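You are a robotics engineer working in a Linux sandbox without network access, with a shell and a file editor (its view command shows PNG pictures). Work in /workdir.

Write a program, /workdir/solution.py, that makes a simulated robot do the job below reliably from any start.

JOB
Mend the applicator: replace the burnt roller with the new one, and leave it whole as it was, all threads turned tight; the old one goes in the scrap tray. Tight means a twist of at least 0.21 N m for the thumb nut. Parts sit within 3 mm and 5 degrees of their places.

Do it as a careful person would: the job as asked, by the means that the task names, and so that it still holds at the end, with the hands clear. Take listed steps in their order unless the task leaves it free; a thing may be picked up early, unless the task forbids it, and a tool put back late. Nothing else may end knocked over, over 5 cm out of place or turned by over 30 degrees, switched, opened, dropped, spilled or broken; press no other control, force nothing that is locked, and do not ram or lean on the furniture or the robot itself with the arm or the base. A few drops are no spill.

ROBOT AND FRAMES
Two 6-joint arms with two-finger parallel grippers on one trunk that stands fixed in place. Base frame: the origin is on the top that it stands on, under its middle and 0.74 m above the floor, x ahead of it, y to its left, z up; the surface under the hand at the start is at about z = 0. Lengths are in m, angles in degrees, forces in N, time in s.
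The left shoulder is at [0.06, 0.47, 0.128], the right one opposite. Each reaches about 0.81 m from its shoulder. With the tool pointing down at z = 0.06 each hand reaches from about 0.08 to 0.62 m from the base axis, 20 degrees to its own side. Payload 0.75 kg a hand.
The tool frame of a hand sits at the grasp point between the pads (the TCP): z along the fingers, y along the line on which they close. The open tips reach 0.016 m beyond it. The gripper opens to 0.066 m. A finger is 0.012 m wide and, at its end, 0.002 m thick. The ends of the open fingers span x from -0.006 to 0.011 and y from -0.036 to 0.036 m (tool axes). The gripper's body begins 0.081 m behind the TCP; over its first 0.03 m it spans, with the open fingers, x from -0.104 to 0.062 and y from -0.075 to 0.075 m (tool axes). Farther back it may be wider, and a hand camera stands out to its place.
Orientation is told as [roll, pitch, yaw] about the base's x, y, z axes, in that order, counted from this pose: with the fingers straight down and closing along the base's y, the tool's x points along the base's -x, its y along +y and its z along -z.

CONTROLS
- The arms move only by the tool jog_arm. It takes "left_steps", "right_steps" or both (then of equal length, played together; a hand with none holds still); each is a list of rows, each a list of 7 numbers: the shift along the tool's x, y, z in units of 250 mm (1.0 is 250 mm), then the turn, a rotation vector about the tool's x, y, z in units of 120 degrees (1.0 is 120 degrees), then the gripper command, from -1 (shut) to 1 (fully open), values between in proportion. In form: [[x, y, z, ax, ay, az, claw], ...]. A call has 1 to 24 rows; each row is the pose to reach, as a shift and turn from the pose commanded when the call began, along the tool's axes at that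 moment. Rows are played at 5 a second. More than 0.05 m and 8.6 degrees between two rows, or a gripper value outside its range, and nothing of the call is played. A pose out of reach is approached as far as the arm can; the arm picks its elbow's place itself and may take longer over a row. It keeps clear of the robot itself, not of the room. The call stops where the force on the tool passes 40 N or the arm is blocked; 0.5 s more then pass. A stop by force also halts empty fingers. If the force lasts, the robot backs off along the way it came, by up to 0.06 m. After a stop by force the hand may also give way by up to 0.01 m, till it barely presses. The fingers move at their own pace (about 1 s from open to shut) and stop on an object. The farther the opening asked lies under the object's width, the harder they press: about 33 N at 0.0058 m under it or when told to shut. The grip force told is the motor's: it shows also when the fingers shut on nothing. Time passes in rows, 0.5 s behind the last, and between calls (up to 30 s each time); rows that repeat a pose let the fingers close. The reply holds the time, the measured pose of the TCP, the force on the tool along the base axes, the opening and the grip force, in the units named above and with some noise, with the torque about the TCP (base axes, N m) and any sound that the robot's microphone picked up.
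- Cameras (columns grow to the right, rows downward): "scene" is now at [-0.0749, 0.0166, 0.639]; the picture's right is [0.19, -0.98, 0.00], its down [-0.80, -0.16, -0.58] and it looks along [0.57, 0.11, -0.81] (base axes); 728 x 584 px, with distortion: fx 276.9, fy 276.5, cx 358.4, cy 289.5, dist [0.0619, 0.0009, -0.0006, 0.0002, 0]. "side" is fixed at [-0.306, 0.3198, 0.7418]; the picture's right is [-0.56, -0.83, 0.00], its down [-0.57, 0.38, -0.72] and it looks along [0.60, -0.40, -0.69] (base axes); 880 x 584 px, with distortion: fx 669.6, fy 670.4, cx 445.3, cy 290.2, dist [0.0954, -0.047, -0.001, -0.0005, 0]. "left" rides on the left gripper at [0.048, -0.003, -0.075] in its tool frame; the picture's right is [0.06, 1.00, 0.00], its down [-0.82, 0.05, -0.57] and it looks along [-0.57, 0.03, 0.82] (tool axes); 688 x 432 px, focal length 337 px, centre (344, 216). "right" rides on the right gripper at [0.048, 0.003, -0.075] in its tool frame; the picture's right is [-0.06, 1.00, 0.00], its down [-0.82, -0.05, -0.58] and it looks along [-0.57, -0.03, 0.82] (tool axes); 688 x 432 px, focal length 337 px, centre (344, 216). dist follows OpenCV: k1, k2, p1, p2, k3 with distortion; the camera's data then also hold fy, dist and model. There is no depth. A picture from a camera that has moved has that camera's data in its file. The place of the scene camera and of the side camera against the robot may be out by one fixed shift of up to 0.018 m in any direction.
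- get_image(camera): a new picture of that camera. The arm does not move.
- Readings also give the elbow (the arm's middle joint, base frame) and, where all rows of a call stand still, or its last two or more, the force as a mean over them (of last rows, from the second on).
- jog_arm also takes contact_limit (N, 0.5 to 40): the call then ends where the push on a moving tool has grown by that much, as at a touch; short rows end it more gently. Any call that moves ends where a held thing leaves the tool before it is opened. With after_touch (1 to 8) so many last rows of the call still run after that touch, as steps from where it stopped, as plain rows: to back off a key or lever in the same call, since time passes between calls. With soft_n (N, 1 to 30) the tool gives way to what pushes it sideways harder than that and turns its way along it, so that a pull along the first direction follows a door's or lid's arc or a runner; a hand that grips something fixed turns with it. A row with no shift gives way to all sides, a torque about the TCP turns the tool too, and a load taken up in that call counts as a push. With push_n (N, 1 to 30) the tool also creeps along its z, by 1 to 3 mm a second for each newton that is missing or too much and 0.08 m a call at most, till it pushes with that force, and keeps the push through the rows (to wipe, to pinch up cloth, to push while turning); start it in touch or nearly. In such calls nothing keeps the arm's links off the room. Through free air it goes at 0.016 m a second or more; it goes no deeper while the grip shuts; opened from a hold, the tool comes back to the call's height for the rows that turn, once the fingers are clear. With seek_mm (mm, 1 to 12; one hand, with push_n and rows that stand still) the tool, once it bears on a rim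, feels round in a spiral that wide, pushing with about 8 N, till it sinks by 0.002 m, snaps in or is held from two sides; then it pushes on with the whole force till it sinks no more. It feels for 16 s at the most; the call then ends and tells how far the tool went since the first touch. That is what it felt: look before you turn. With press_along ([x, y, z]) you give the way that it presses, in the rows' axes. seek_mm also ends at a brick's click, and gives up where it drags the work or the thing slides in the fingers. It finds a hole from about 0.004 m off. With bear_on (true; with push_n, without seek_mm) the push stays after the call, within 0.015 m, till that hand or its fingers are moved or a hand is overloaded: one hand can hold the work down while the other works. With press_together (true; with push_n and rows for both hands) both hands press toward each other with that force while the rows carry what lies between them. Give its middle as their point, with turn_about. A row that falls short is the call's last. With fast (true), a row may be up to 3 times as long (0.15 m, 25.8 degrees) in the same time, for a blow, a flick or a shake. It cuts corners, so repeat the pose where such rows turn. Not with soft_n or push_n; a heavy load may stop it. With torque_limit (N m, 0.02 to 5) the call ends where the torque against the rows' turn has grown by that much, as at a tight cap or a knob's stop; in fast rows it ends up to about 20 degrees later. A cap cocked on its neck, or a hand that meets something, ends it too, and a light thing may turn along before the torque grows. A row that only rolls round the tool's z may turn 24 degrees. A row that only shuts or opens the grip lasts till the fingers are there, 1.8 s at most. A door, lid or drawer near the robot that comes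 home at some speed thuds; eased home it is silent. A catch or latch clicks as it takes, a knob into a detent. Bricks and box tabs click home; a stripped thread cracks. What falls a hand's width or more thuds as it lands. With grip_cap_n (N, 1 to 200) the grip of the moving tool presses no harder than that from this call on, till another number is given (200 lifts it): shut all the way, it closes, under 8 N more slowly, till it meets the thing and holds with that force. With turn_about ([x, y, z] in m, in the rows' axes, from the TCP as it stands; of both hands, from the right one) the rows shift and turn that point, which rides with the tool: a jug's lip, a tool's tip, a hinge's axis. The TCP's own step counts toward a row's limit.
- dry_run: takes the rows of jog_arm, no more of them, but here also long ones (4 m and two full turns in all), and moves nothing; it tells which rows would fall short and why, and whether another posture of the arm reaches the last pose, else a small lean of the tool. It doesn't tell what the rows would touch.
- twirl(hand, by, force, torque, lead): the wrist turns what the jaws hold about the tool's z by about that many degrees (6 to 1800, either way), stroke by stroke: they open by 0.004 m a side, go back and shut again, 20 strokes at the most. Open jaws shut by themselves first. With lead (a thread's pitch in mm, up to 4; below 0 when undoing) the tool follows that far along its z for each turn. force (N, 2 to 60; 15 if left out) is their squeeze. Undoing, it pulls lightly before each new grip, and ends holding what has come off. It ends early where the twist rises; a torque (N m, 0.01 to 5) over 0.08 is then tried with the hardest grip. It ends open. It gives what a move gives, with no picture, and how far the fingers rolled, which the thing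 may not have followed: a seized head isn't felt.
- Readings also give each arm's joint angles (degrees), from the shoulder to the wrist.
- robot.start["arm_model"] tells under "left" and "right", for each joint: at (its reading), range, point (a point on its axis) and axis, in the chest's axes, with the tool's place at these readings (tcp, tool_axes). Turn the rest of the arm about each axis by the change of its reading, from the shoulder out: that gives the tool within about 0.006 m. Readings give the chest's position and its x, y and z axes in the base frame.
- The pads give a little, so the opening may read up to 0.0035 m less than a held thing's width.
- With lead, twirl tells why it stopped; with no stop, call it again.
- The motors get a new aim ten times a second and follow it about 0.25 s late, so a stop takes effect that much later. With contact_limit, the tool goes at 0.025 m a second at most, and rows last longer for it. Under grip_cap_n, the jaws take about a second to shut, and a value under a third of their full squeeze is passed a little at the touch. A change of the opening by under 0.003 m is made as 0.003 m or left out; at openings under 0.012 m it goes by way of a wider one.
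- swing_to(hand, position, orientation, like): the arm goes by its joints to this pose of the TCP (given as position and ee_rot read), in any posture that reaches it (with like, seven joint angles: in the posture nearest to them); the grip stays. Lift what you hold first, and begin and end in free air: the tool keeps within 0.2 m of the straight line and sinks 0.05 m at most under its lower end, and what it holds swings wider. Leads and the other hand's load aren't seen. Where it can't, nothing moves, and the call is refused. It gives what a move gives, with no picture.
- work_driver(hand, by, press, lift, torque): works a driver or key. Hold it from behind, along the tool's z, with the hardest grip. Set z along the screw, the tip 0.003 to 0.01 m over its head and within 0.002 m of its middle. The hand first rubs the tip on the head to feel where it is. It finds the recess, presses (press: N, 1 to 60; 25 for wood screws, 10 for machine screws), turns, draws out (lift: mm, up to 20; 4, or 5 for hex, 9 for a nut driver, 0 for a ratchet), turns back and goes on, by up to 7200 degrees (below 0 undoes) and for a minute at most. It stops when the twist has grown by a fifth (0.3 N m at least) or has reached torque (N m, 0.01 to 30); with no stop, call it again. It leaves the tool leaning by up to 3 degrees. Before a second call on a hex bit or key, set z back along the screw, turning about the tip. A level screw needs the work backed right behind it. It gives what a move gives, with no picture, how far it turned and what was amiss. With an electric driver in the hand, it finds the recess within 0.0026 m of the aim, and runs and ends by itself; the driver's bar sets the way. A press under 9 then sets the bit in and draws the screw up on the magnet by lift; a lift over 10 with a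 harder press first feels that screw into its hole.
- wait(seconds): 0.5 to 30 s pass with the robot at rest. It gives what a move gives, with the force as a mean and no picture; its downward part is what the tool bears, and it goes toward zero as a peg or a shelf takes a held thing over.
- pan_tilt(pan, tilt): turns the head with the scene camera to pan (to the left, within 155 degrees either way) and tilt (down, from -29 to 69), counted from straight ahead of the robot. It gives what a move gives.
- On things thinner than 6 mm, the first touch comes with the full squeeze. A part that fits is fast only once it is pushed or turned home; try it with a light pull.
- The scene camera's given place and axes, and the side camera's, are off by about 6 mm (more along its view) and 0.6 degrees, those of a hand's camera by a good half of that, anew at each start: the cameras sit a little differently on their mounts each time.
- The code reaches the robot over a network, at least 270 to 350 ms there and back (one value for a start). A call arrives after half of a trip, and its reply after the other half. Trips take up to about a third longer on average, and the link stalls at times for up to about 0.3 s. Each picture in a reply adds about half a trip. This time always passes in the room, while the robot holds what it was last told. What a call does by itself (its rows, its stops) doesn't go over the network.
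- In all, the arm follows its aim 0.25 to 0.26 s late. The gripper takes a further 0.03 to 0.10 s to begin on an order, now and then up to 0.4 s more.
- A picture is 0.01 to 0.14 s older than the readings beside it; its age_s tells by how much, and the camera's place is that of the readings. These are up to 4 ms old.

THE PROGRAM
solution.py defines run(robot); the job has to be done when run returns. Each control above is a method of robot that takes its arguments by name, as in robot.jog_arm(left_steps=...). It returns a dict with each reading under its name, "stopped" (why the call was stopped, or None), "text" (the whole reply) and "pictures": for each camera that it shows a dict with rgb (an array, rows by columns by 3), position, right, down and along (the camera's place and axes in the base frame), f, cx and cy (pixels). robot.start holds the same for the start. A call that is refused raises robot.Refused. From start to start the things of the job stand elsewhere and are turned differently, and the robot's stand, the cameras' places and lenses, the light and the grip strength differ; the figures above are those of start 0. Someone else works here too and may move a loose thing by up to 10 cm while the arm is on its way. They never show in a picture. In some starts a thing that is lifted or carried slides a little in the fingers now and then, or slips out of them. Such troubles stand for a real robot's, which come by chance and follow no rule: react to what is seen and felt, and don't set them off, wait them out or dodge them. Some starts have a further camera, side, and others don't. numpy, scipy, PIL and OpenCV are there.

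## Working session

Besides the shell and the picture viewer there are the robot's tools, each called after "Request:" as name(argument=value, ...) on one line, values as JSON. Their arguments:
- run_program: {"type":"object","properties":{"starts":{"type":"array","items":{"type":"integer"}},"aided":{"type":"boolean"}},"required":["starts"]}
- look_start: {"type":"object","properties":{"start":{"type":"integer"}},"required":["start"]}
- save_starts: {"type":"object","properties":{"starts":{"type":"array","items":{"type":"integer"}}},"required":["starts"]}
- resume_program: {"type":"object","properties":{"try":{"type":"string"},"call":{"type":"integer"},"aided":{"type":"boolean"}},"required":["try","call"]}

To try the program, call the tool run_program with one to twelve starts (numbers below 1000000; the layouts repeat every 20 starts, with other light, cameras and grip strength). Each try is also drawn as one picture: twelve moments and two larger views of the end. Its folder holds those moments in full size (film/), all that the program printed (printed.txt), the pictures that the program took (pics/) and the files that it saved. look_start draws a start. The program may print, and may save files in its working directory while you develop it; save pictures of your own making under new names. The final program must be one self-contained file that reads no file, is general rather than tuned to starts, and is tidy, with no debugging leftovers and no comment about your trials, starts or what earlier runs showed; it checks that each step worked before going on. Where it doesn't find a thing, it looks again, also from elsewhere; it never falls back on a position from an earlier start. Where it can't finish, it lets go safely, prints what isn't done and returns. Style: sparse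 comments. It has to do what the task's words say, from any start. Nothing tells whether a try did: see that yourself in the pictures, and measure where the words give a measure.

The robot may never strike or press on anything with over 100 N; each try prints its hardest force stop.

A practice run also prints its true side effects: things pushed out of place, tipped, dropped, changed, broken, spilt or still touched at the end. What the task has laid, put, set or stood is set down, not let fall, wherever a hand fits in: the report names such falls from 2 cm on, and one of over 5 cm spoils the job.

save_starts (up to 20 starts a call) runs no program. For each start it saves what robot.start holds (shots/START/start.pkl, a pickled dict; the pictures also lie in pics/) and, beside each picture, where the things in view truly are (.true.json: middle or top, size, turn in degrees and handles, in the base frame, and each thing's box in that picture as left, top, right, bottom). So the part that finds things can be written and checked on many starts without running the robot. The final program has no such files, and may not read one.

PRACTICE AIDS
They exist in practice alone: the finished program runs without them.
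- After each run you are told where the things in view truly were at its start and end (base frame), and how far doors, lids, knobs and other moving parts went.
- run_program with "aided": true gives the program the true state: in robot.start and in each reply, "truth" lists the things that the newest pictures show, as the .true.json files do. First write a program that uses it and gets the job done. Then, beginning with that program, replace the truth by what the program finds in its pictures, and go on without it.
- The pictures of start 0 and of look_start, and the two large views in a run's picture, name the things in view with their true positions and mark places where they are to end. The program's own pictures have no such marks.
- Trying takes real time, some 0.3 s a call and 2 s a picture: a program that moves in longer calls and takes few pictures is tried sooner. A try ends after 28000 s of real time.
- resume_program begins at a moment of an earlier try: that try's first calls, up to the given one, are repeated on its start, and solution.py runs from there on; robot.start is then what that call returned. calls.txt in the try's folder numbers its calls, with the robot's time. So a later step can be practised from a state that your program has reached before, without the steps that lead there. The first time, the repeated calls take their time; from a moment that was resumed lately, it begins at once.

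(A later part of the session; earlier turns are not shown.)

View /workdir/dev/m0.png

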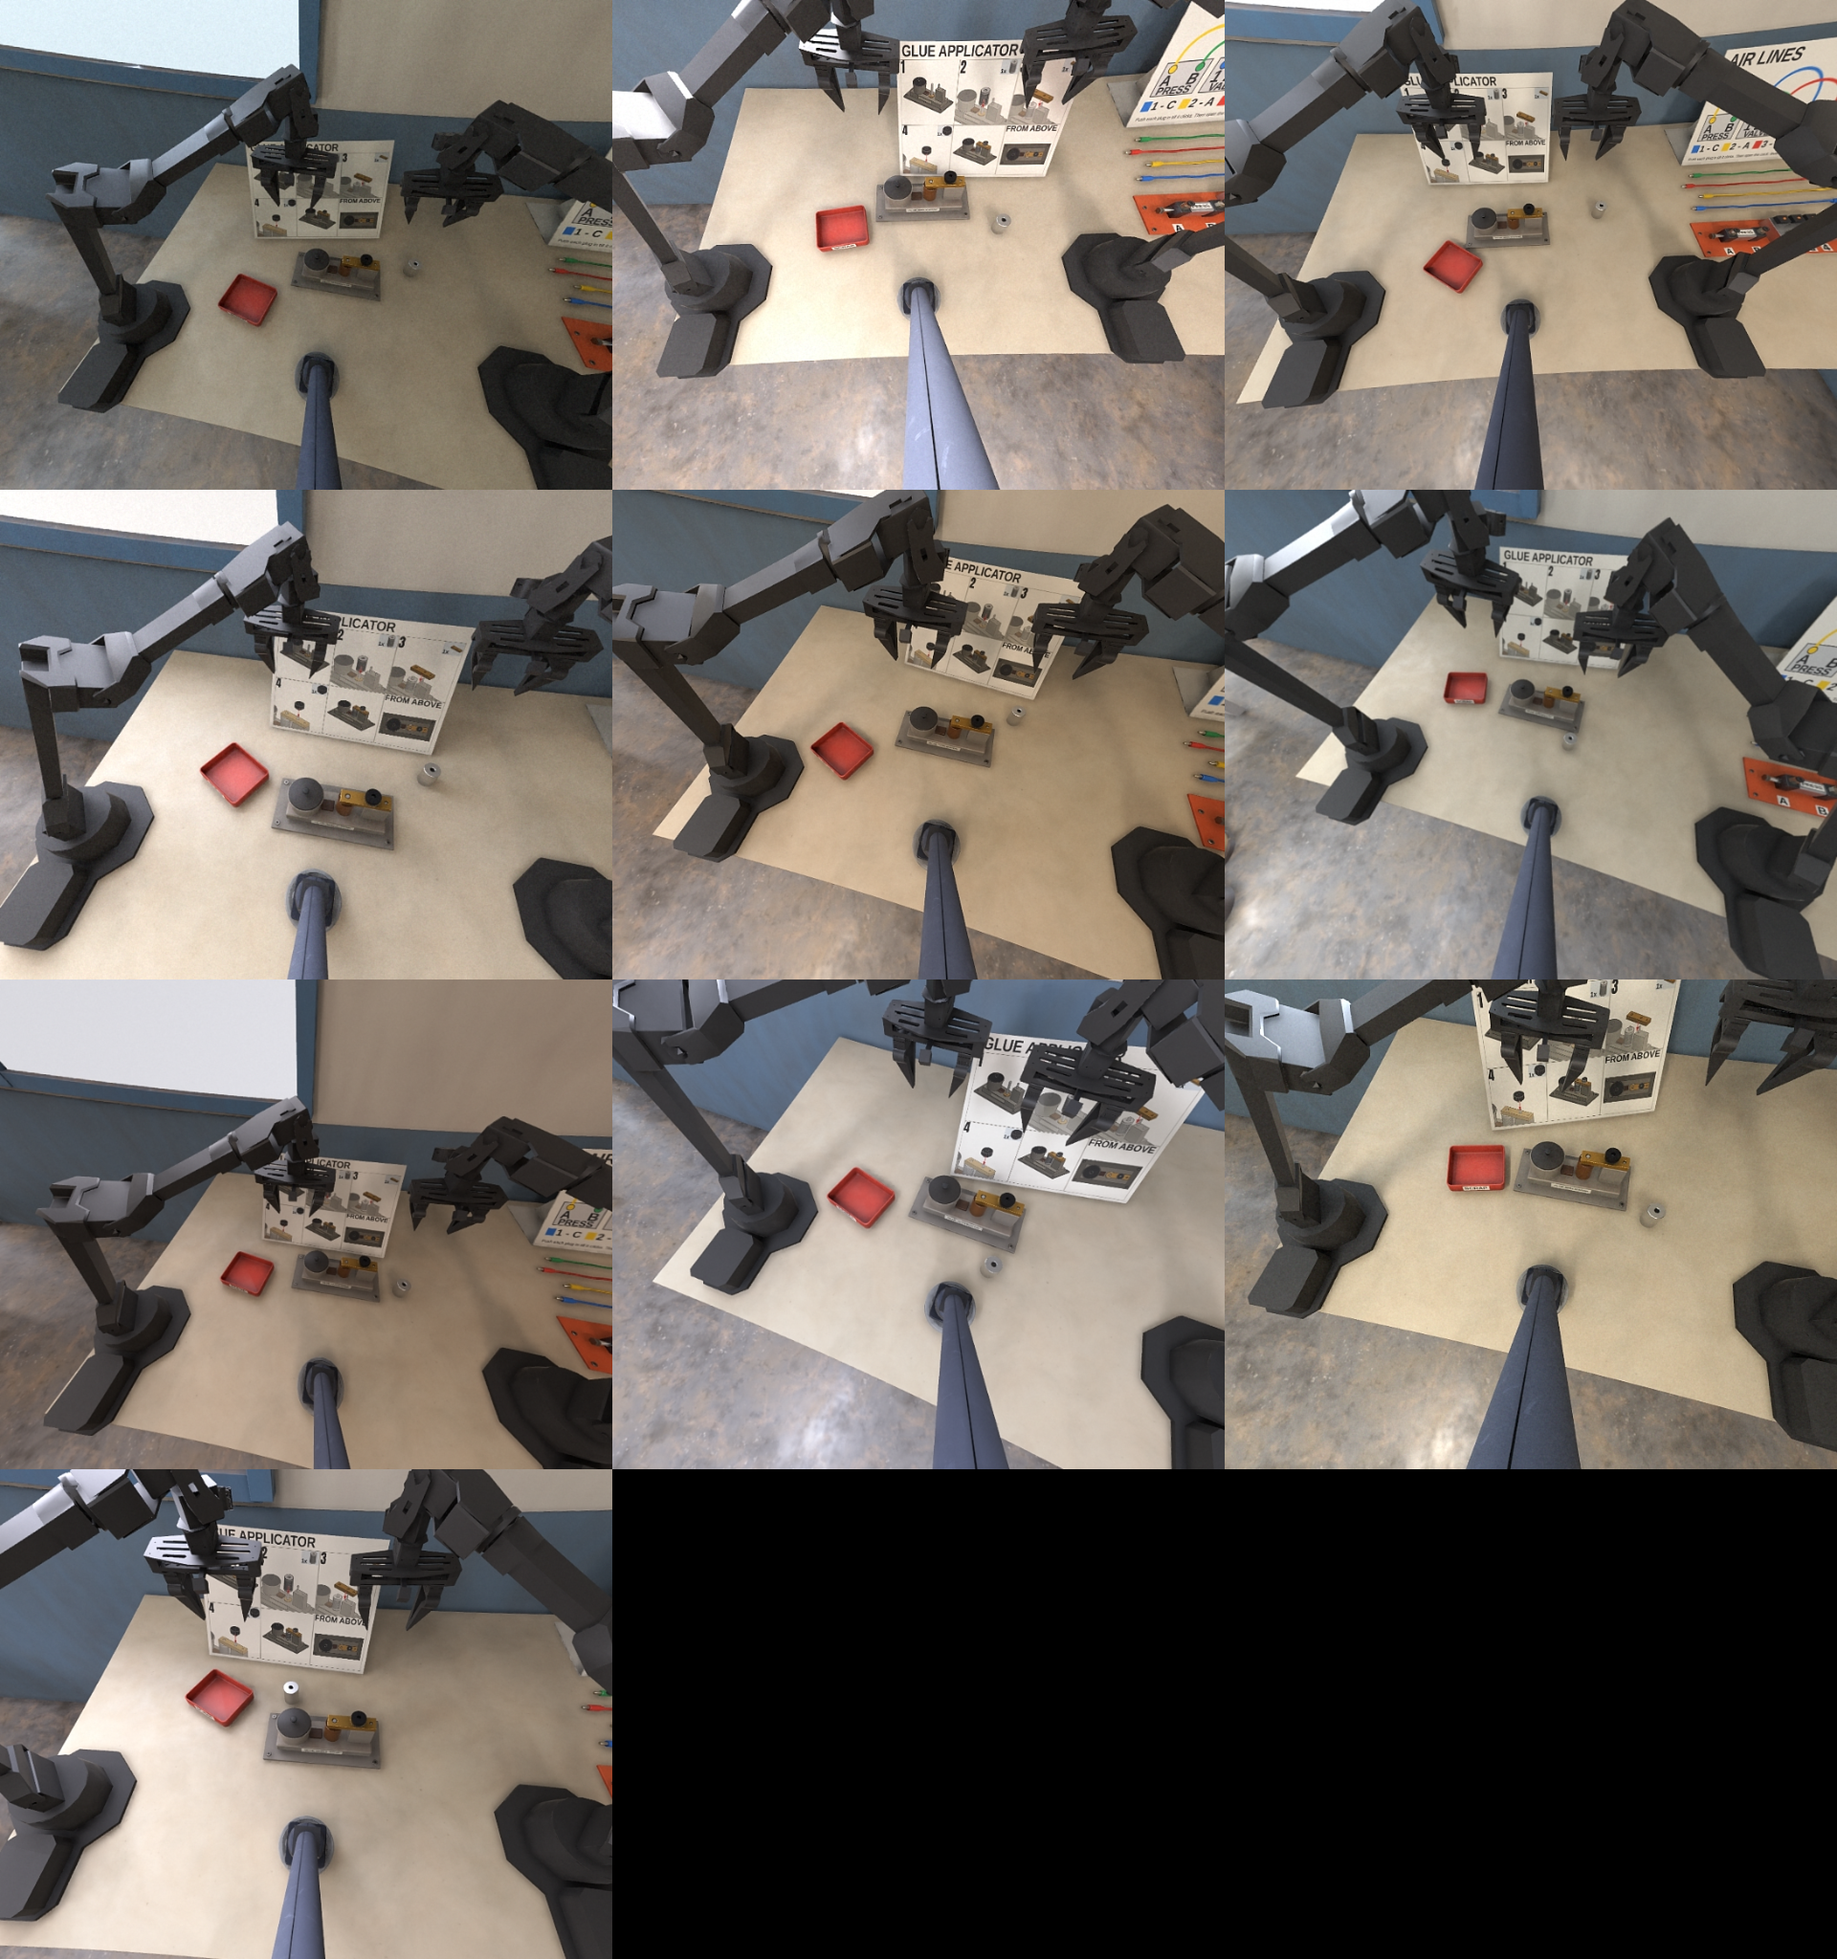

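View /workdir/dev/m1.png

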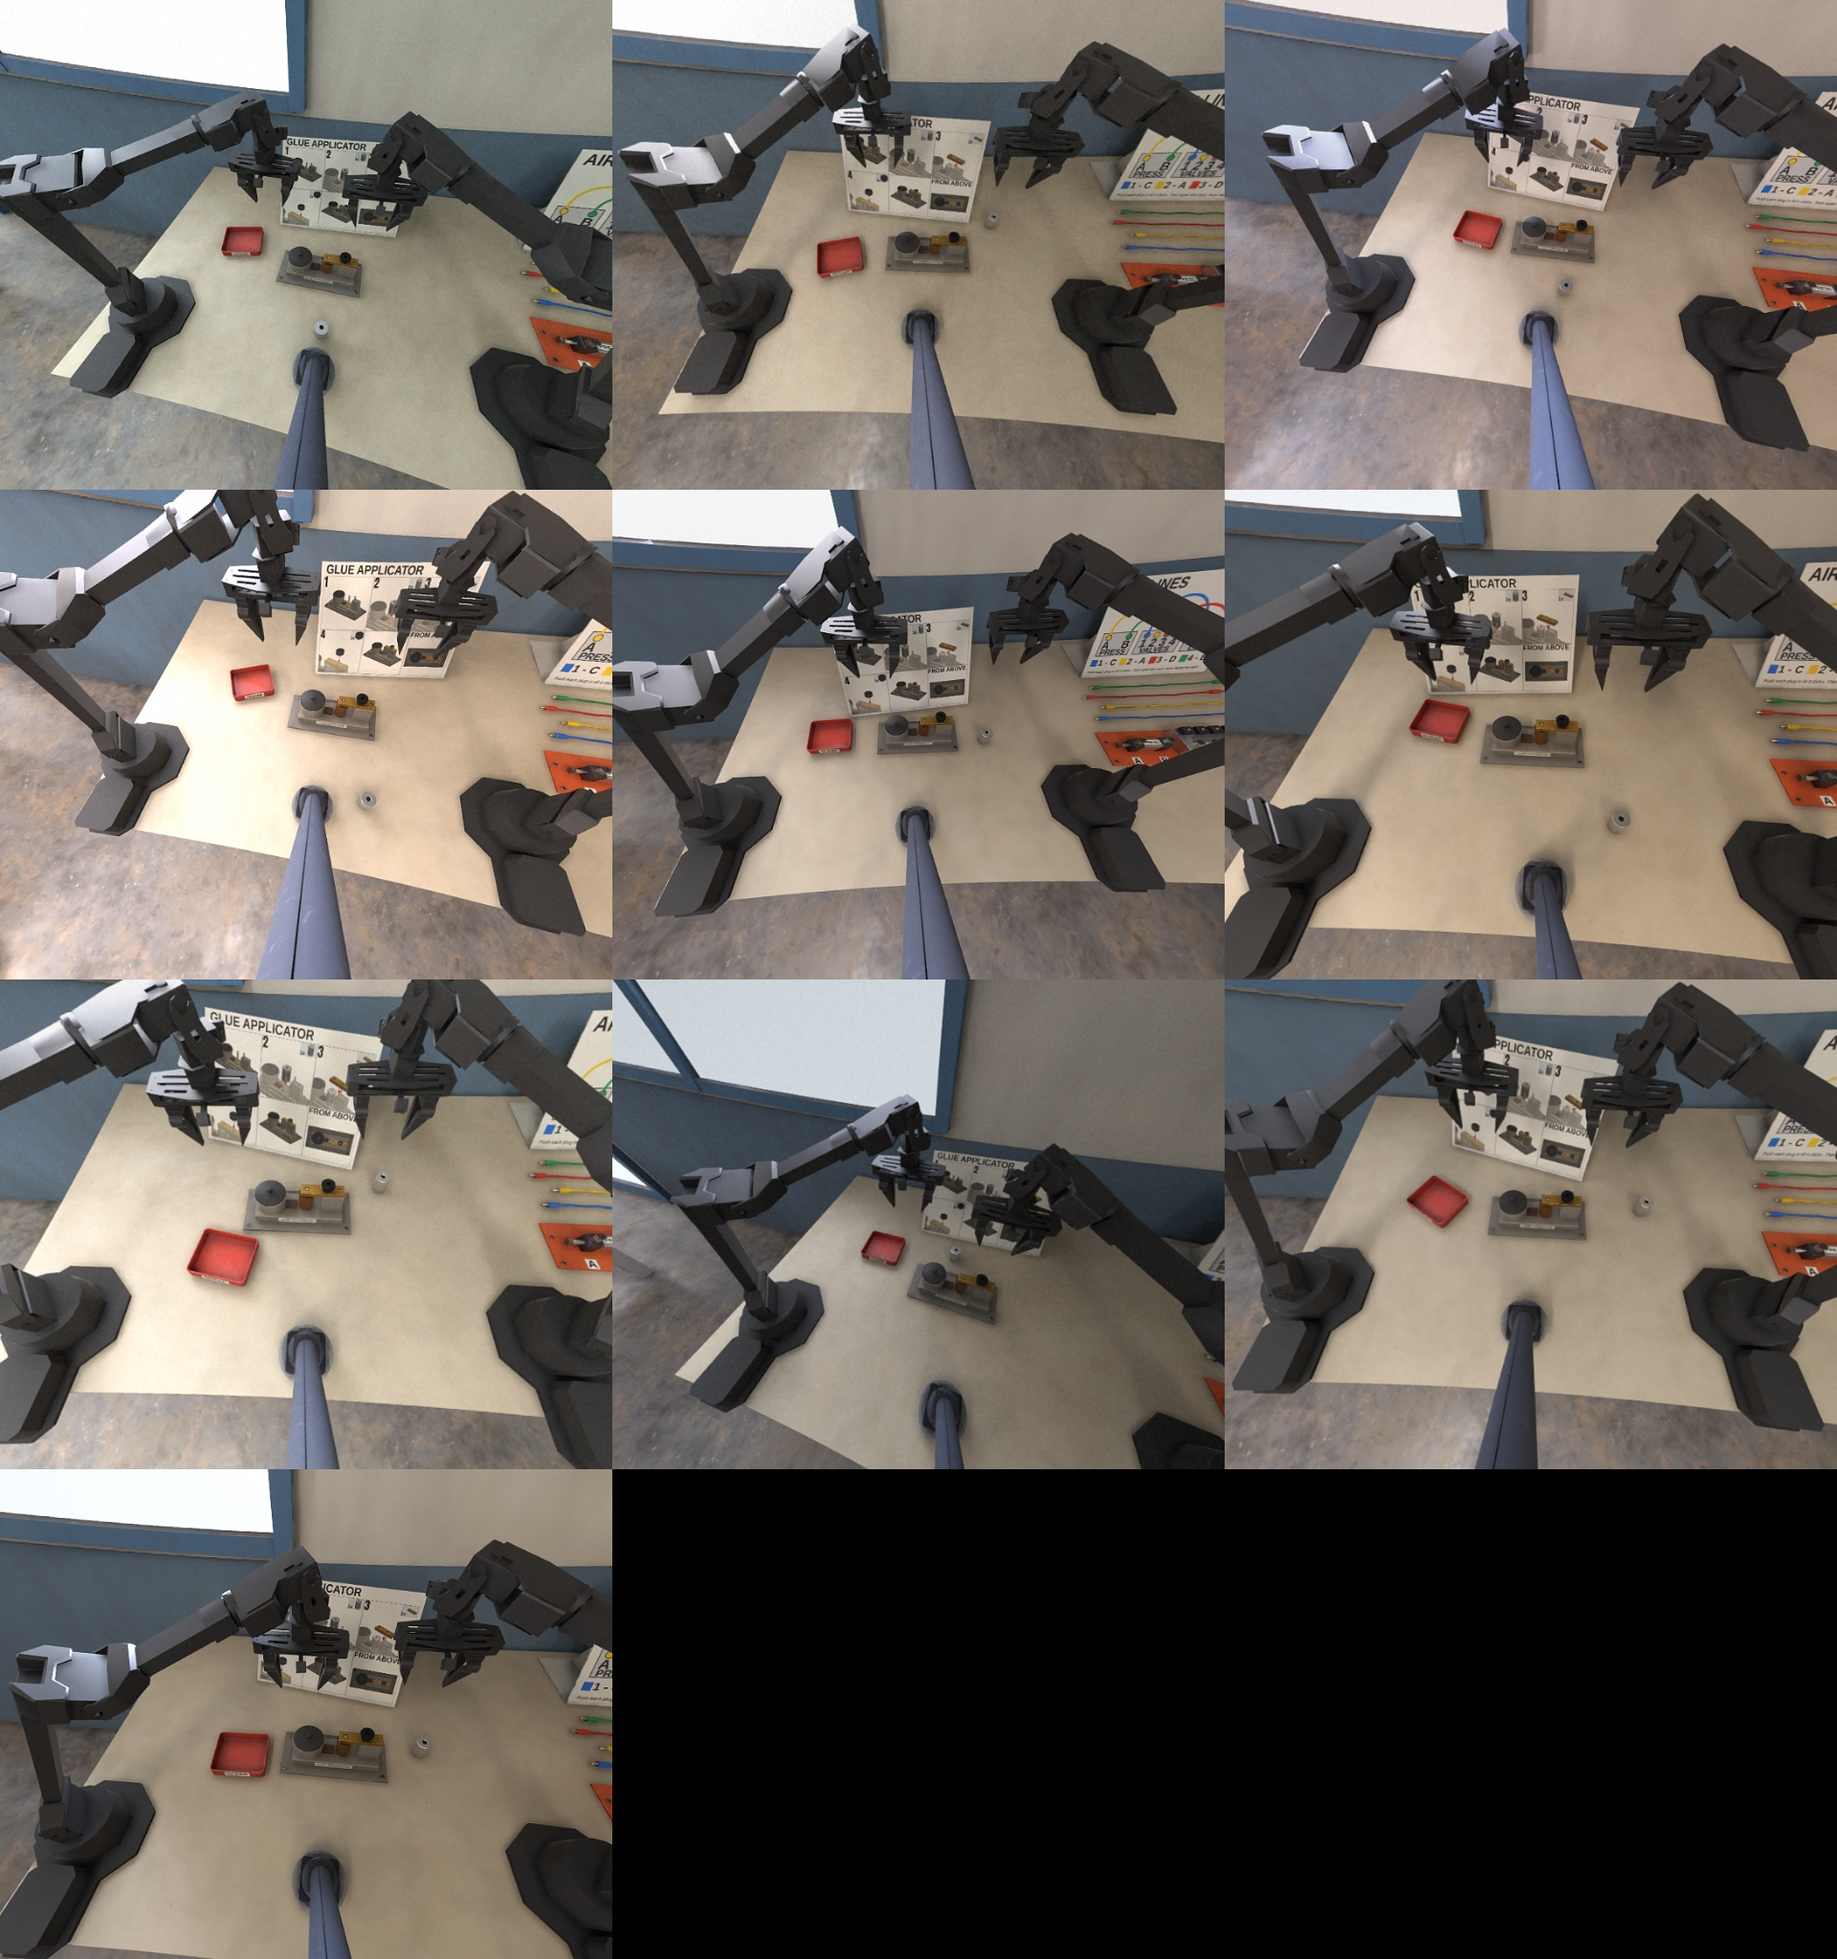

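```bash
cd /workdir; cat > dev/base0.py <<'EOF'
import numpy as np, cv2, pickle, time
from scipy.spatial.transform import Rotation as Rot
R0 = np.diag([-1., 1., -1.])
def rot(rpy): return Rot.from_euler('xyz', rpy, degrees=True).as_matrix() @ R0
def rpy(R): return Rot.from_matrix(R @ R0).as_euler('xyz', degrees=True)
LOG=[]
class Arm:
    def __init__(s, robot, name):
        s.r, s.n = robot, name
        s.take(robot.start); s.cp, s.cR = s.p.copy(), s.R.copy(); s.g = 1.
    def take(s, r):
        s.last = r
        s.p = np.array(r[s.n+'_position']); s.R = rot(r[s.n+'_ee_rot'])
        s.f = np.array(r[s.n+'_force']); s.m=np.array(r[s.n+'_moment']); s.w = r[s.n+'_grip_width']; s.gf=r[s.n+'_grasp_force']
    def show(s, tag):
        r=s.last
        print(f"{tag} t={r['time']} {s.n} p={s.p} err={np.round((s.p-s.cp)*1e3,1)} rot={r[s.n+'_ee_rot']} cmd={np.round(rpy(s.cR),1)} f={s.f} m={s.m} w={s.w} gf={s.gf} stop={r['stopped']} pics={list(r.get('pictures',{}))}")
    def go(s, p=None, R=None, g=None, step=0.03, hold=1, **kw):
        p = s.cp if p is None else np.array(p, float); R = s.cR if R is None else R
        if g is not None: s.g = g
        d = s.cR.T @ (p - s.cp); rv = Rot.from_matrix(s.cR.T @ R).as_rotvec(degrees=True)
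        n = int(max(1, np.ceil(np.linalg.norm(d)/step), np.ceil(np.linalg.norm(rv)/8.)))
        rows = [[*(d*k/n/0.25), *(rv*k/n/120), s.g] for k in range(1, n+1)]
        rows += [rows[-1]]*hold
        r = getattr(s.r,'jog_arm')(**{s.n+'_steps': [[float(x) for x in q] for q in rows]}, **kw)
        s.cp, s.cR = p.copy(), R.copy(); s.take(r); s.show('go')
        return r
    def pic(s, tag, cam=None):
        r = s.r.get_image(camera=cam or s.n); s.take(r)
        LOG.append((tag, r)); return r
def truth(r,name):
    for t in r['truth'] if isinstance(r['truth'],list) else r['truth']['things']:
        if t['name']==name and 'centre' in t: return np.array(t['centre'])
EOF
cat dev/base0.py > solution.py; cat >> solution.py <<'EOF'
def run(robot):
    print(robot.start['truth'])
    L, Rr = Arm(robot,'left'), Arm(robot,'right')
    nut = truth(robot.start,'thumb nut')
    r=L.go([0.2,0.3,0.28], rot([0,0,-30]))
    print(r['text']); print({k:v for k,v in r.items() if k not in('text','pictures')})
    Rr.go([nut[0],nut[1],0.25], rot([0,0,90]))
    Rr.pic('a')
    Rr.go([nut[0],nut[1],0.19]); Rr.pic('b')
    Rr.go([nut[0],nut[1],0.15]); Rr.pic('c')
    Rr.go([nut[0],nut[1],0.15], rot([0,0,45])); Rr.pic('d')
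    Rr.go([nut[0],nut[1],0.15], rot([0,0,0])); Rr.pic('e')
    Rr.go([nut[0],nut[1]+0.046,0.15], rot([0,0,0])); Rr.pic('f')
    Rr.go([nut[0]-0.07,nut[1]+0.02,0.13], rot([0,-20,0])); Rr.pic('g')
    Rr.go([nut[0]+0.02,nut[1]+0.12,0.25], rot([0,-25,0])); Rr.pic('h')
    Rr.go(g=-1,hold=6); Rr.pic('i')
    Rr.go(g=0,hold=6); Rr.pic('j')
    pickle.dump(LOG,open('log.pkl','wb'))
EOF
```

```text
(no output)
```

Request:
run_program(starts=[0], aided=true)

```text
start 0: the program crashed; ended at 7 s after 3 calls; force stops 0; side effects: none; picture: runs/002_start0/film.png
truly, at the start (base frame, m): new roller middle [0.334, -0.236, 0.026], turned 151.0 degrees; bearing bridge middle [0.28, -0.075, 0.093], turned -90.0 degrees; thumb nut middle [0.28, -0.086, 0.109], turned -90.0 degrees; burnt roller middle [0.28, -0.04, 0.06], turned -90.0 degrees; scrap tray top [0.153, 0.215, 0.004], turned -104.0 degrees; applicator leaflet middle [0.5, 0.078, 0.133], turned -79.0 degrees; scrap tray middle [0.153, 0.215, 0.015], turned -104.0 degrees
truly, at the end (base frame, m): new roller middle [0.334, -0.236, 0.026], turned 151.0 degrees; bearing bridge middle [0.28, -0.075, 0.093], turned -90.0 degrees; thumb nut middle [0.28, -0.086, 0.109], turned -90.0 degrees; burnt roller middle [0.28, -0.04, 0.06], turned -90.0 degrees; scrap tray top [0.153, 0.215, 0.004], turned -104.0 degrees; scrap tray middle [0.153, 0.215, 0.015], turned -104.0 degrees; applicator leaflet middle [0.5, 0.078, 0.133], turned -79.0 degrees
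 -6.5, 6.5], 'left_moment': [-0.04, 0.01, 0.05], 'left_grip_width': 0.0659, 'left_grasp_force': 0.1, 'left_joint angles': [50.5, -24.7, 0.0, 104.2, 0.1, 100.4, 20.7], 'left_elbow': [0.015, 0.5251, 0.425], 'right_position': [0.3041, -0.1812, 0.2697], 'right_ee_rot': [-0.5, 0.4, 0.0], 'right_force': [2.2, 1.7, 0.4], 'right_moment': [0.08, -0.03, 0.08], 'right_grip_width': 0.0659, 'right_grasp_force': 0.0, 'right_joint angles': [49.7, 4.8, 0.0, 76.1, 0.1, 99.8, 49.7], 'right_elbow': [0.1142, -0.406, 0.4221], "left joints allow a turn about the tool's z of": [190.0, -150.0], 'chest position': [0.0001, 0.0001, 0.128], 'chest axes': [[1.0, 0.0, 0.0], [0.0, 1.0, 0.0], [0.0, 0.0, 1.0]], 'head pan, tilt': [11.0, 54.3], 'truth': [{'name': 'new roller', 'centre': [0.334, -0.236, 0.026], 'size': [0.036, 0.036, 0.052], 'yaw': 151.0, 'tilt': 0, 'foot_top_z': [0.0, 0.052]}, {'name': 'bearing bridge', 'centre': [0.28, -0.075, 0.093], 'size': [0.098, 0.026, 0.012], 'yaw': -90.0, 'tilt': 0, 'foot_top_z': [0.087, 0.099]}, {'name': 'thumb nut', 'centre': [0.28, -0.086, 0.109], 'size': [0.032, 0.032, 0.02], 'yaw': -90.0, 'tilt': 0, 'foot_top_z': [0.099, 0.119]}, {'name': 'burnt roller', 'centre': [0.28, -0.04, 0.06], 'size': [0.036, 0.036, 0.052], 'yaw': -90.0, 'tilt': 0, 'foot_top_z': [0.034, 0.086]}, {'name': 'scrap tray', 'top': [0.153, 0.215, 0.004], 'size': [0.124, 0.104], 'yaw': -104.0}, {'name': 'scrap tray', 'centre': [0.153, 0.215, 0.015], 'size': [0.13, 0.11, 0.03], 'yaw': -104.0, 'tilt': 0, 'foot_top_z': [0.0, 0.03]}, {'name': 'applicator leaflet', 'centre': [0.5, 0.078, 0.133], 'size': [0.42, 0.193, 0.265], 'yaw': -79.0, 'tilt': 0, 'foot_top_z': [0.0, 0.265]}]}
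go t=6.0 right p=[ 0.2808 -0.0884  0.2526] err=[ 0.8 -2.4  2.6] rot=[-0.4, -0.1, 89.4] cmd=[ 0.  0. 90.] f=[ -7.1 -13.8  -7.3] m=[ 0.1  -0.07 -0.02] w=0.0659 gf=0.0 stop=None pics=[]
Traceback (most recent call last):
  File "solution.py", line 41, in run
    Rr.pic('a')
    ~~~~~~^^^^^
  File "solution.py", line 29, in pic
    r = s.r.get_image(camera=cam or s.n); s.take(r)
                                          ~~~~~~^^^
  File "solution.py", line 13, in take
    s.p = np.array(r[s.n+'_position']); s.R = rot(r[s.n+'_ee_rot'])
                   ~^^^^^^^^^^^^^^^^^
KeyError: 'right_position'
```

```bash
cd /workdir; head -c 2500 runs/002_start0/printed.txt | tail -c 1500; ls runs/002_start0 runs/002_start0/*; cat runs/002_start0/calls.txt | cut -c1-300
sed -i 's/r = s.r.get_image(camera=cam or s.n); s.take(r)/r = s.r.get_image(camera=cam or s.n); r["last"]=s.last/' dev/base0.py solution.py
sed -i 's/    print(robot.start\[.truth.\])//; s/    print(r\[.text.\]).*//' solution.py
sed -i "s/    pickle.dump(LOG/    print(LOG[-1][1]['text'], LOG[-1][1].keys())\n    pickle.dump(LOG/" solution.py
```

```text
-3.2  0.9] rot=[-0.2, -0.2, -29.8] cmd=[  0.   0. -30.] f=[ 5.2 -6.5  6.5] m=[-0.04  0.01  0.05] w=0.0659 gf=0.1 stop=None pics=[]
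time: 2.5
left_position: [0.202, 0.2968, 0.2809]
left_ee_rot: [-0.2, -0.2, -29.8]
left_force: [5.2, -6.5, 6.5]
left_moment: [-0.04, 0.01, 0.05]
left_grip_width: 0.0659
left_grasp_force: 0.1
left_joint angles: [50.5, -24.7, 0.0, 104.2, 0.1, 100.4, 20.7]
left_elbow: [0.015, 0.5251, 0.425]
right_position: [0.3041, -0.1812, 0.2697]
right_ee_rot: [-0.5, 0.4, 0.0]
right_force: [2.2, 1.7, 0.4]
right_moment: [0.08, -0.03, 0.08]
right_grip_width: 0.0659
right_grasp_force: 0.0
right_joint angles: [49.7, 4.8, 0.0, 76.1, 0.1, 99.8, 49.7]
right_elbow: [0.1142, -0.406, 0.4221]
left joints allow a turn about the tool's z of: [190.0, -150.0]
chest position: [0.0001, 0.0001, 0.128]
chest axes: [[1.0, 0.0, 0.0], [0.0, 1.0, 0.0], [0.0, 0.0, 1.0]]
head pan, tilt: [11.0, 54.3]
{'stopped': None, 'time': 2.5, 'left_position': [0.202, 0.2968, 0.2809], 'left_ee_rot': [-0.2, -0.2, -29.8], 'left_force': [5.2, -6.5, 6.5], 'left_moment': [-0.04, 0.01, 0.05], 'left_grip_width': 0.0659, 'left_grasp_force': 0.1, 'left_joint angles': [50.5, -24.7, 0.0, 104.2, 0.1, 100.4, 20.7], 'left_elbow': [0.015, 0.5251, 0.425], 'right_position': [0.3041, -0.1812, 0.2697], 'right_ee_rot': [-0.5, 0.4, 0.0], 'right_force': [2.2, 1.7, 0.4], 'right_moment': [0.08, -0.03, 0.08], 'right_grip_width': 0.0659, 'right_grasp_force': 0.0, 'right_joint angles': [49.7, 4.8, 0.0, 76.1, 0.1, 99.8, 49.7], 'rigruns/002_start0/calls.txt
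runs/002_start0/film.png
runs/002_start0/printed.txt
runs/002_start0/solution.py

runs/002_start0:
calls.txt
film
film.png
pics
printed.txt
solution.py

runs/002_start0/film:
00_0s.png
01_0s.png
02_0s.png
03_6s.png
04_6s.png
05_6s.png
06_6s.png
07_6s.png
08_6s.png
09_7s.png
10_7s.png
11_7s.png

runs/002_start0/pics:
000_left.json
000_left.png
000_right.json
000_right.png
000_scene.json
000_scene.png
000_side.json
000_side.png
004_right.json
004_right.png
1 2.5 s jog_arm
2 6.0 s jog_arm
3 6.3 s get_image
```

Request:
run_program(starts=[0], aided=true)

```text
start 0: the program ran to its end; ended at 29 s after 21 calls; force stops 0; side effects: none; picture: runs/003_start0/film.png
truly, at the start (base frame, m): new roller middle [0.334, -0.236, 0.026], turned 151.0 degrees; bearing bridge middle [0.28, -0.075, 0.093], turned -90.0 degrees; thumb nut middle [0.28, -0.086, 0.109], turned -90.0 degrees; burnt roller middle [0.28, -0.04, 0.06], turned -90.0 degrees; scrap tray top [0.153, 0.215, 0.004], turned -104.0 degrees; applicator leaflet middle [0.5, 0.078, 0.133], turned -79.0 degrees; scrap tray middle [0.153, 0.215, 0.015], turned -104.0 degrees
truly, at the end (base frame, m): new roller middle [0.334, -0.236, 0.026], turned 151.0 degrees; bearing bridge middle [0.28, -0.075, 0.093], turned -90.0 degrees; thumb nut middle [0.28, -0.086, 0.109], turned -69.0 degrees; burnt roller middle [0.28, -0.04, 0.06], turned -90.0 degrees; scrap tray top [0.153, 0.215, 0.004], turned -104.0 degrees; applicator leaflet middle [0.5, 0.078, 0.133], turned -79.0 degrees; scrap tray middle [0.153, 0.215, 0.015], turned -104.0 degrees
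go t=2.5 left p=[0.2031 0.296  0.2812] err=[ 3.1 -4.   1.2] rot=[-0.3, -0.1, -29.9] cmd=[  0.   0. -30.] f=[ 4.9 -7.2  5.6] m=[-0.2  -0.26  0.08] w=0.0659 gf=0.1 stop=None pics=[]
go t=5.9 right p=[ 0.2805 -0.0877  0.2526] err=[ 0.5 -1.7  2.6] rot=[-0.3, 0.0, 89.5] cmd=[ 0.  0. 90.] f=[ -6.8 -12.9  -6.7] m=[ 0.1  -0.07 -0.02] w=0.0659 gf=0.0 stop=None pics=[]
go t=7.8 right p=[ 0.2814 -0.085   0.1882] err=[ 1.4  1.  -1.8] rot=[0.1, 0.7, 89.8] cmd=[ 0.  0. 90.] f=[4.6 7.6 5.4] m=[-0.2   0.1  -0.01] w=0.0659 gf=0.1 stop=None pics=[]
go t=9.7 right p=[ 0.2795 -0.0869  0.1473] err=[-0.5 -0.9 -2.7] rot=[0.0, 0.4, 89.9] cmd=[ 0.  0. 90.] f=[4.  6.8 3.1] m=[-0.17  0.16  0.  ] w=0.0659 gf=0.1 stop=None pics=[]
go t=12.4 right p=[ 0.2803 -0.0869  0.148 ] err=[ 0.3 -0.9 -2. ] rot=[-0.4, 0.1, 45.3] cmd=[ 0.  0. 45.] f=[-5.  -9.  -3.9] m=[ 0.29 -0.03  0.02] w=0.0659 gf=0.0 stop=None pics=[]
go t=15.1 right p=[ 0.2799 -0.0865  0.1492] err=[-0.1 -0.5 -0.8] rot=[-0.4, 0.0, 0.1] cmd=[0. 0. 0.] f=[2.1 2.9 1.4] m=[-0.2   0.13 -0.03] w=0.0659 gf=0.0 stop=None pics=[]
go t=16.9 right p=[ 0.2784 -0.0411  0.1521] err=[-1.6 -1.1  2.1] rot=[0.2, -0.3, 0.1] cmd=[0. 0. 0.] f=[ -7.2 -14.4  -4.4] m=[ 0.23 -0.04  0.01] w=0.0659 gf=0.1 stop=None pics=[]
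go t=19.0 right p=[ 0.2119 -0.0646  0.1183] err=[  1.9   1.4 -11.7] rot=[-1.6, -19.9, 0.6] cmd=[  0. -20.   0.] f=[ 3.6 14.8  0. ] m=[-0.26  0.11 -0.1 ] w=0.0659 gf=0.1 stop=None pics=[]
go t=22.0 right p=[0.2966 0.0312 0.2502] err=[-3.4 -2.8  0.2] rot=[-0.3, -25.1, 0.4] cmd=[  0. -25.   0.] f=[ -2.8 -10.   -1.9] m=[ 0.22 -0.01  0.13] w=0.0659 gf=0.0 stop=None pics=[]
go t=25.5 right p=[0.297  0.0312 0.2529] err=[-3.  -2.8  2.9] rot=[0.2, -25.2, 0.0] cmd=[  0. -25.   0.] f=[-0.9 -0.3  1.6] m=[ 0.    0.01 -0.07] w=0.0 gf=26.2 stop=None pics=[]
go t=28.6 right p=[0.297  0.0311 0.2528] err=[-3.  -2.9  2.8] rot=[0.2, -25.2, 0.1] cmd=[  0. -25.   0.] f=[-1.8 -3.7  1.3] m=[ 0.2  -0.09  0.05] w=0.0331 gf=0.1 stop=None pics=[]
taken dict_keys(['stopped', 'text', 'taken', 'truth', 'pictures', 'last'])
```

```bash
cd /workdir; ls runs/003_start0 runs/003_start0/pics; cat > dev/mont.py <<'EOF'
import sys,cv2,numpy as np
def mont(ims,out,cols=2,scale=1.0):
    ims=[cv2.imread(i) if isinstance(i,str) else i for i in ims]
    h=max(i.shape[0] for i in ims); w=max(i.shape[1] for i in ims)
    ims=[np.pad(i,((0,h-i.shape[0]),(0,w-i.shape[1]),(0,0))) for i in ims]
    while len(ims)%cols: ims.append(np.zeros_like(ims[0]))
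    m=np.vstack([np.hstack(ims[r:r+cols]) for r in range(0,len(ims),cols)])
    if scale!=1: m=cv2.resize(m,None,fx=scale,fy=scale,interpolation=cv2.INTER_AREA if scale<1 else cv2.INTER_CUBIC)
    cv2.imwrite(out,m)
if __name__=='__main__':
    mont(sys.argv[4:],sys.argv[1],int(sys.argv[2]),float(sys.argv[3]))
EOF
python3 dev/mont.py dev/m.png 2 1 $(ls runs/003_start0/pics/*_right.png | tail -n 10)
```

```text
runs/003_start0:
calls.txt
film
film.png
log.pkl
pics
printed.txt
solution.py

runs/003_start0/pics:
000_left.json
000_left.png
000_right.json
000_right.png
000_scene.json
000_scene.png
000_side.json
000_side.png
004_right.json
004_right.png
006_right.json
006_right.png
008_right.json
008_right.png
011_right.json
011_right.png
013_right.json
013_right.png
015_right.json
015_right.png
018_right.json
018_right.png
020_right.json
020_right.png
023_right.json
023_right.png
025_right.json
025_right.png
```

View /workdir/dev/m.png

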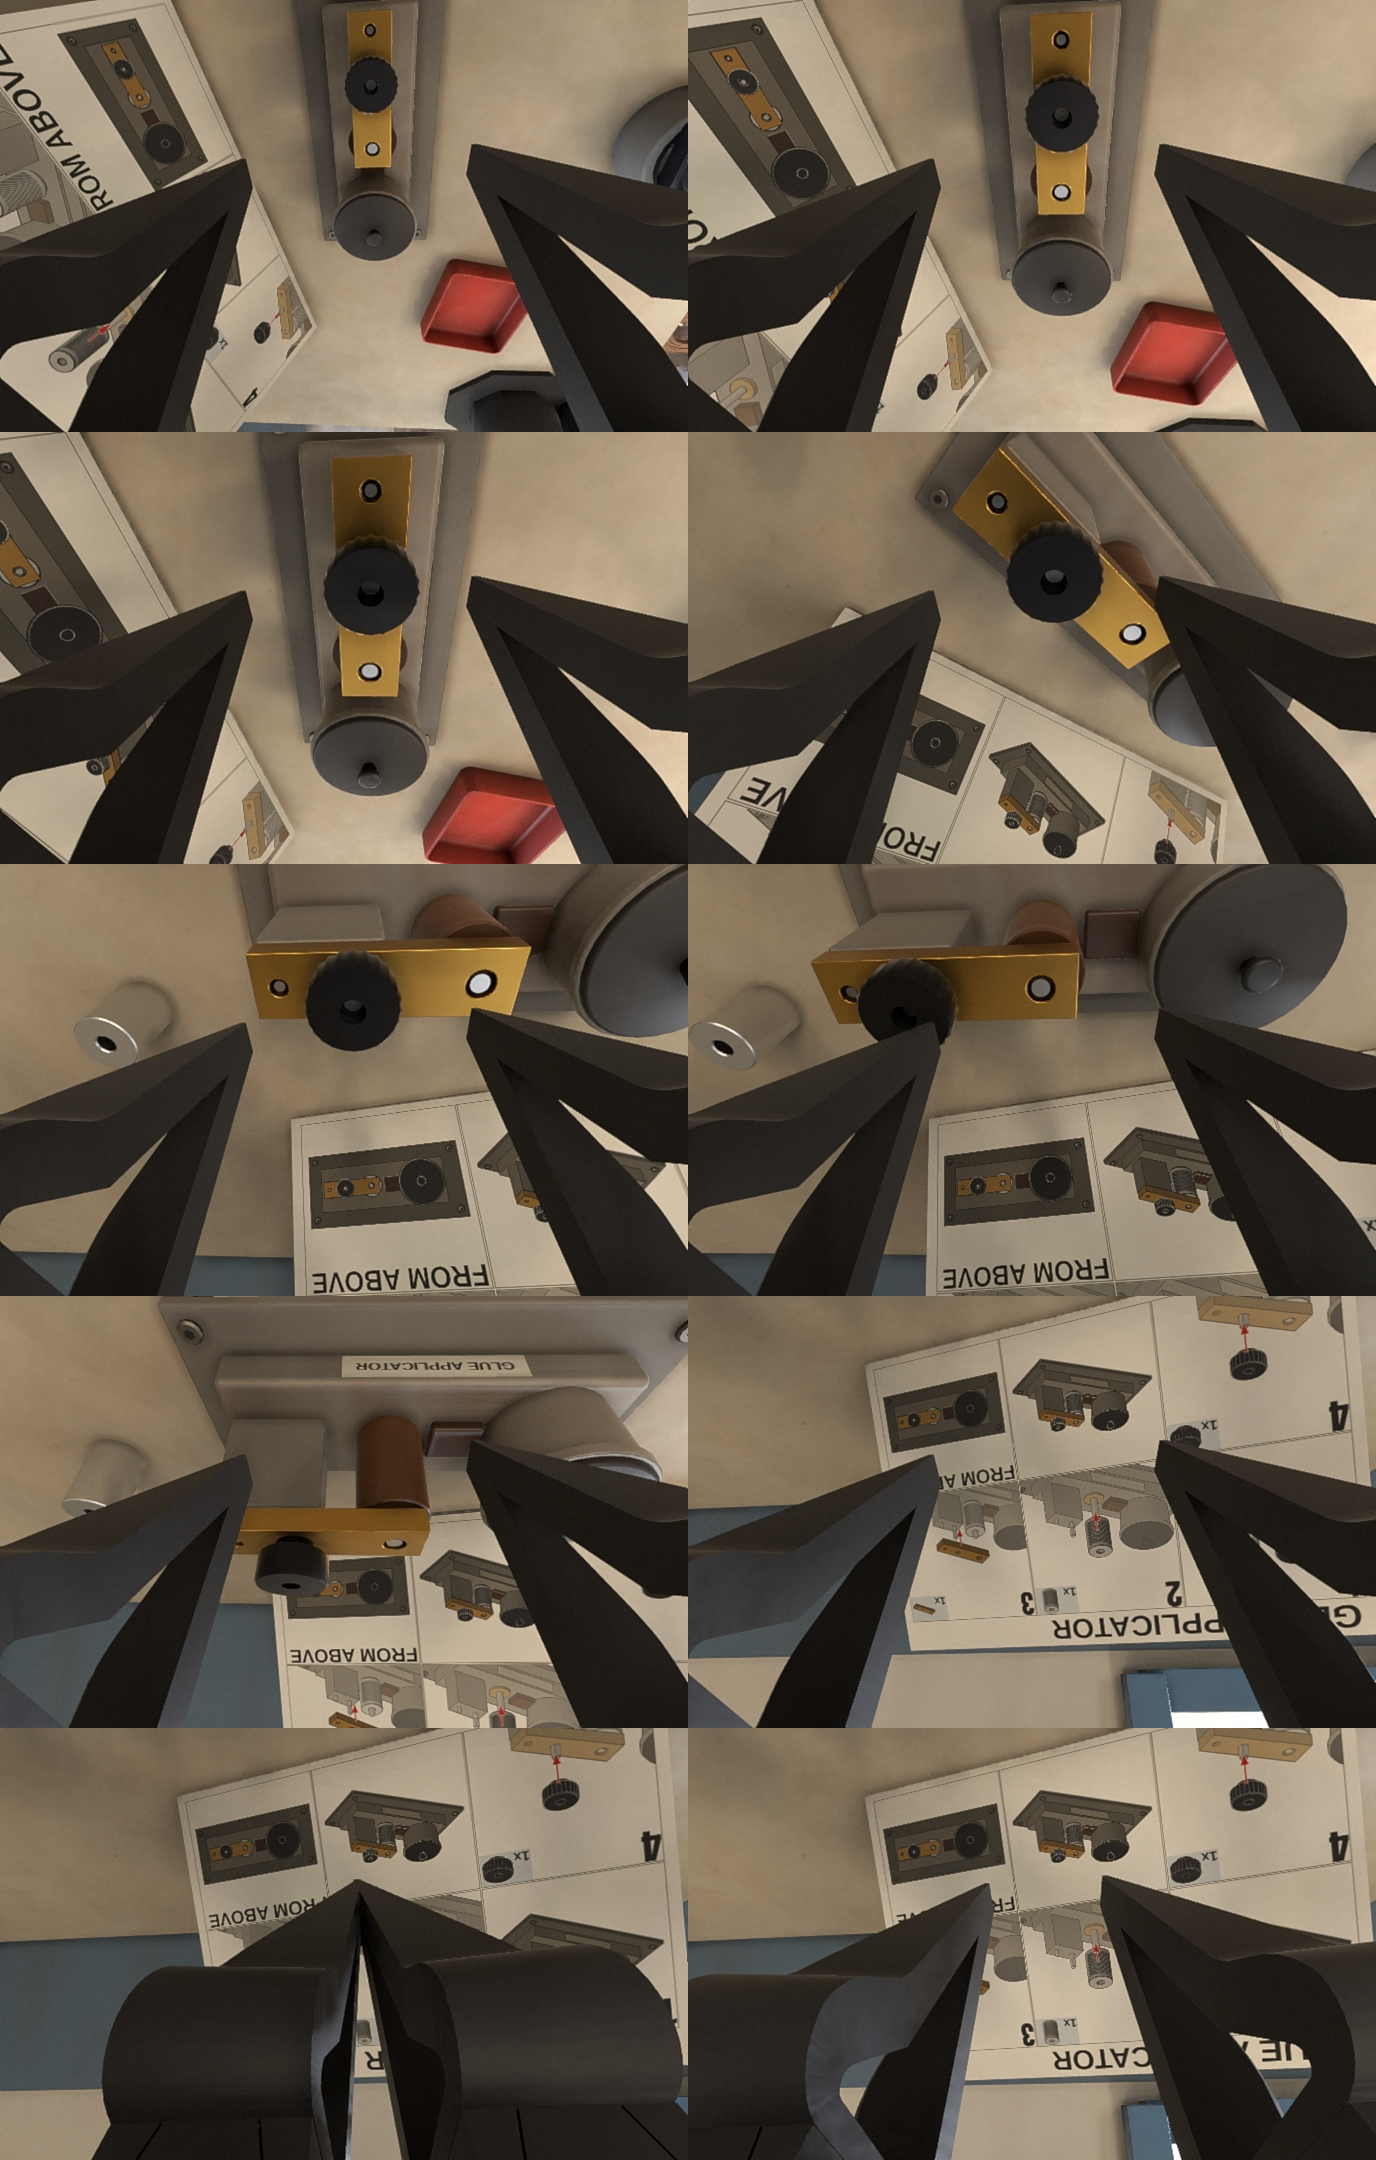

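```bash
cd /workdir; python3 - <<'EOF'
import cv2,numpy as np,sys
sys.path.insert(0,'dev')
from mont import mont
ims=[]
for s in range(1,9):
    for c in ('left','right'):
        i=cv2.imread(f'shots/{s}/pics/000_{c}.png'); 
        ims.append(i)
print(set(i.shape for i in ims))
mont(ims,'dev/m.png',4,0.6)
import pickle
print([ (pickle.load(open(f'shots/{s}/start.pkl','rb'))['pictures']['left']['f'],pickle.load(open(f'shots/{s}/start.pkl','rb'))['pictures']['right']['f']) for s in range(20)])
sys.path.insert(0,'dev')
from base0 import *
for s in range(3):
    d=pickle.load(open(f'shots/{s}/start.pkl','rb'))
    for c in ('left','right'):
        p=d['pictures'][c]; R=rot(d[c+'_ee_rot'])
        print(c,np.round(R.T@(p['position']-d[c+'_position']),4),np.round(R.T@p['right'],4),np.round(R.T@p['down'],4),np.round(R.T@p['along'],4),p['cx'],p['cy'])
EOF
```

```text
{(432, 688, 3)}
[(336.7, 336.7), (336.7, 336.7), (336.7, 336.7), (336.7, 336.7), (336.7, 336.7), (336.7, 336.7), (336.7, 336.7), (336.7, 336.7), (336.7, 336.7), (336.7, 336.7), (336.7, 336.7), (336.7, 336.7), (336.7, 336.7), (336.7, 336.7), (336.7, 336.7), (336.7, 336.7), (336.7, 336.7), (336.7, 336.7), (336.7, 336.7), (336.7, 336.7)]
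left [ 0.049  -0.0019 -0.0749] [5.970e-02 9.983e-01 4.000e-04] [-0.8161  0.049  -0.5758] [-0.5747  0.034   0.8176] 344.0 216.0
right [ 0.0475  0.0028 -0.0751] [-5.930e-02  9.982e-01  8.000e-04] [-0.816  -0.0479 -0.576 ] [-0.575  -0.0349  0.8175] 344.0 216.0
left [ 0.0488 -0.0021 -0.0751] [0.0602 0.9982 0.0016] [-0.8166  0.0501 -0.575 ] [-0.574   0.0333  0.8182] 344.0 216.0
right [ 0.0475  0.0029 -0.0748] [-0.0599  0.9981  0.0015] [-0.8165 -0.0483 -0.5753] [-0.5743 -0.0356  0.818 ] 344.0 216.0
left [ 0.0491 -0.0022 -0.0748] [ 0.0602  0.9982 -0.0012] [-0.8166  0.0485 -0.5751] [-0.5741  0.0356  0.818 ] 344.0 216.0
right [ 0.0476  0.0028 -0.0749] [-5.830e-02  9.983e-01 -8.000e-04] [-0.8168 -0.0482 -0.575 ] [-0.5741 -0.0328  0.8182] 344.0 216.0
```

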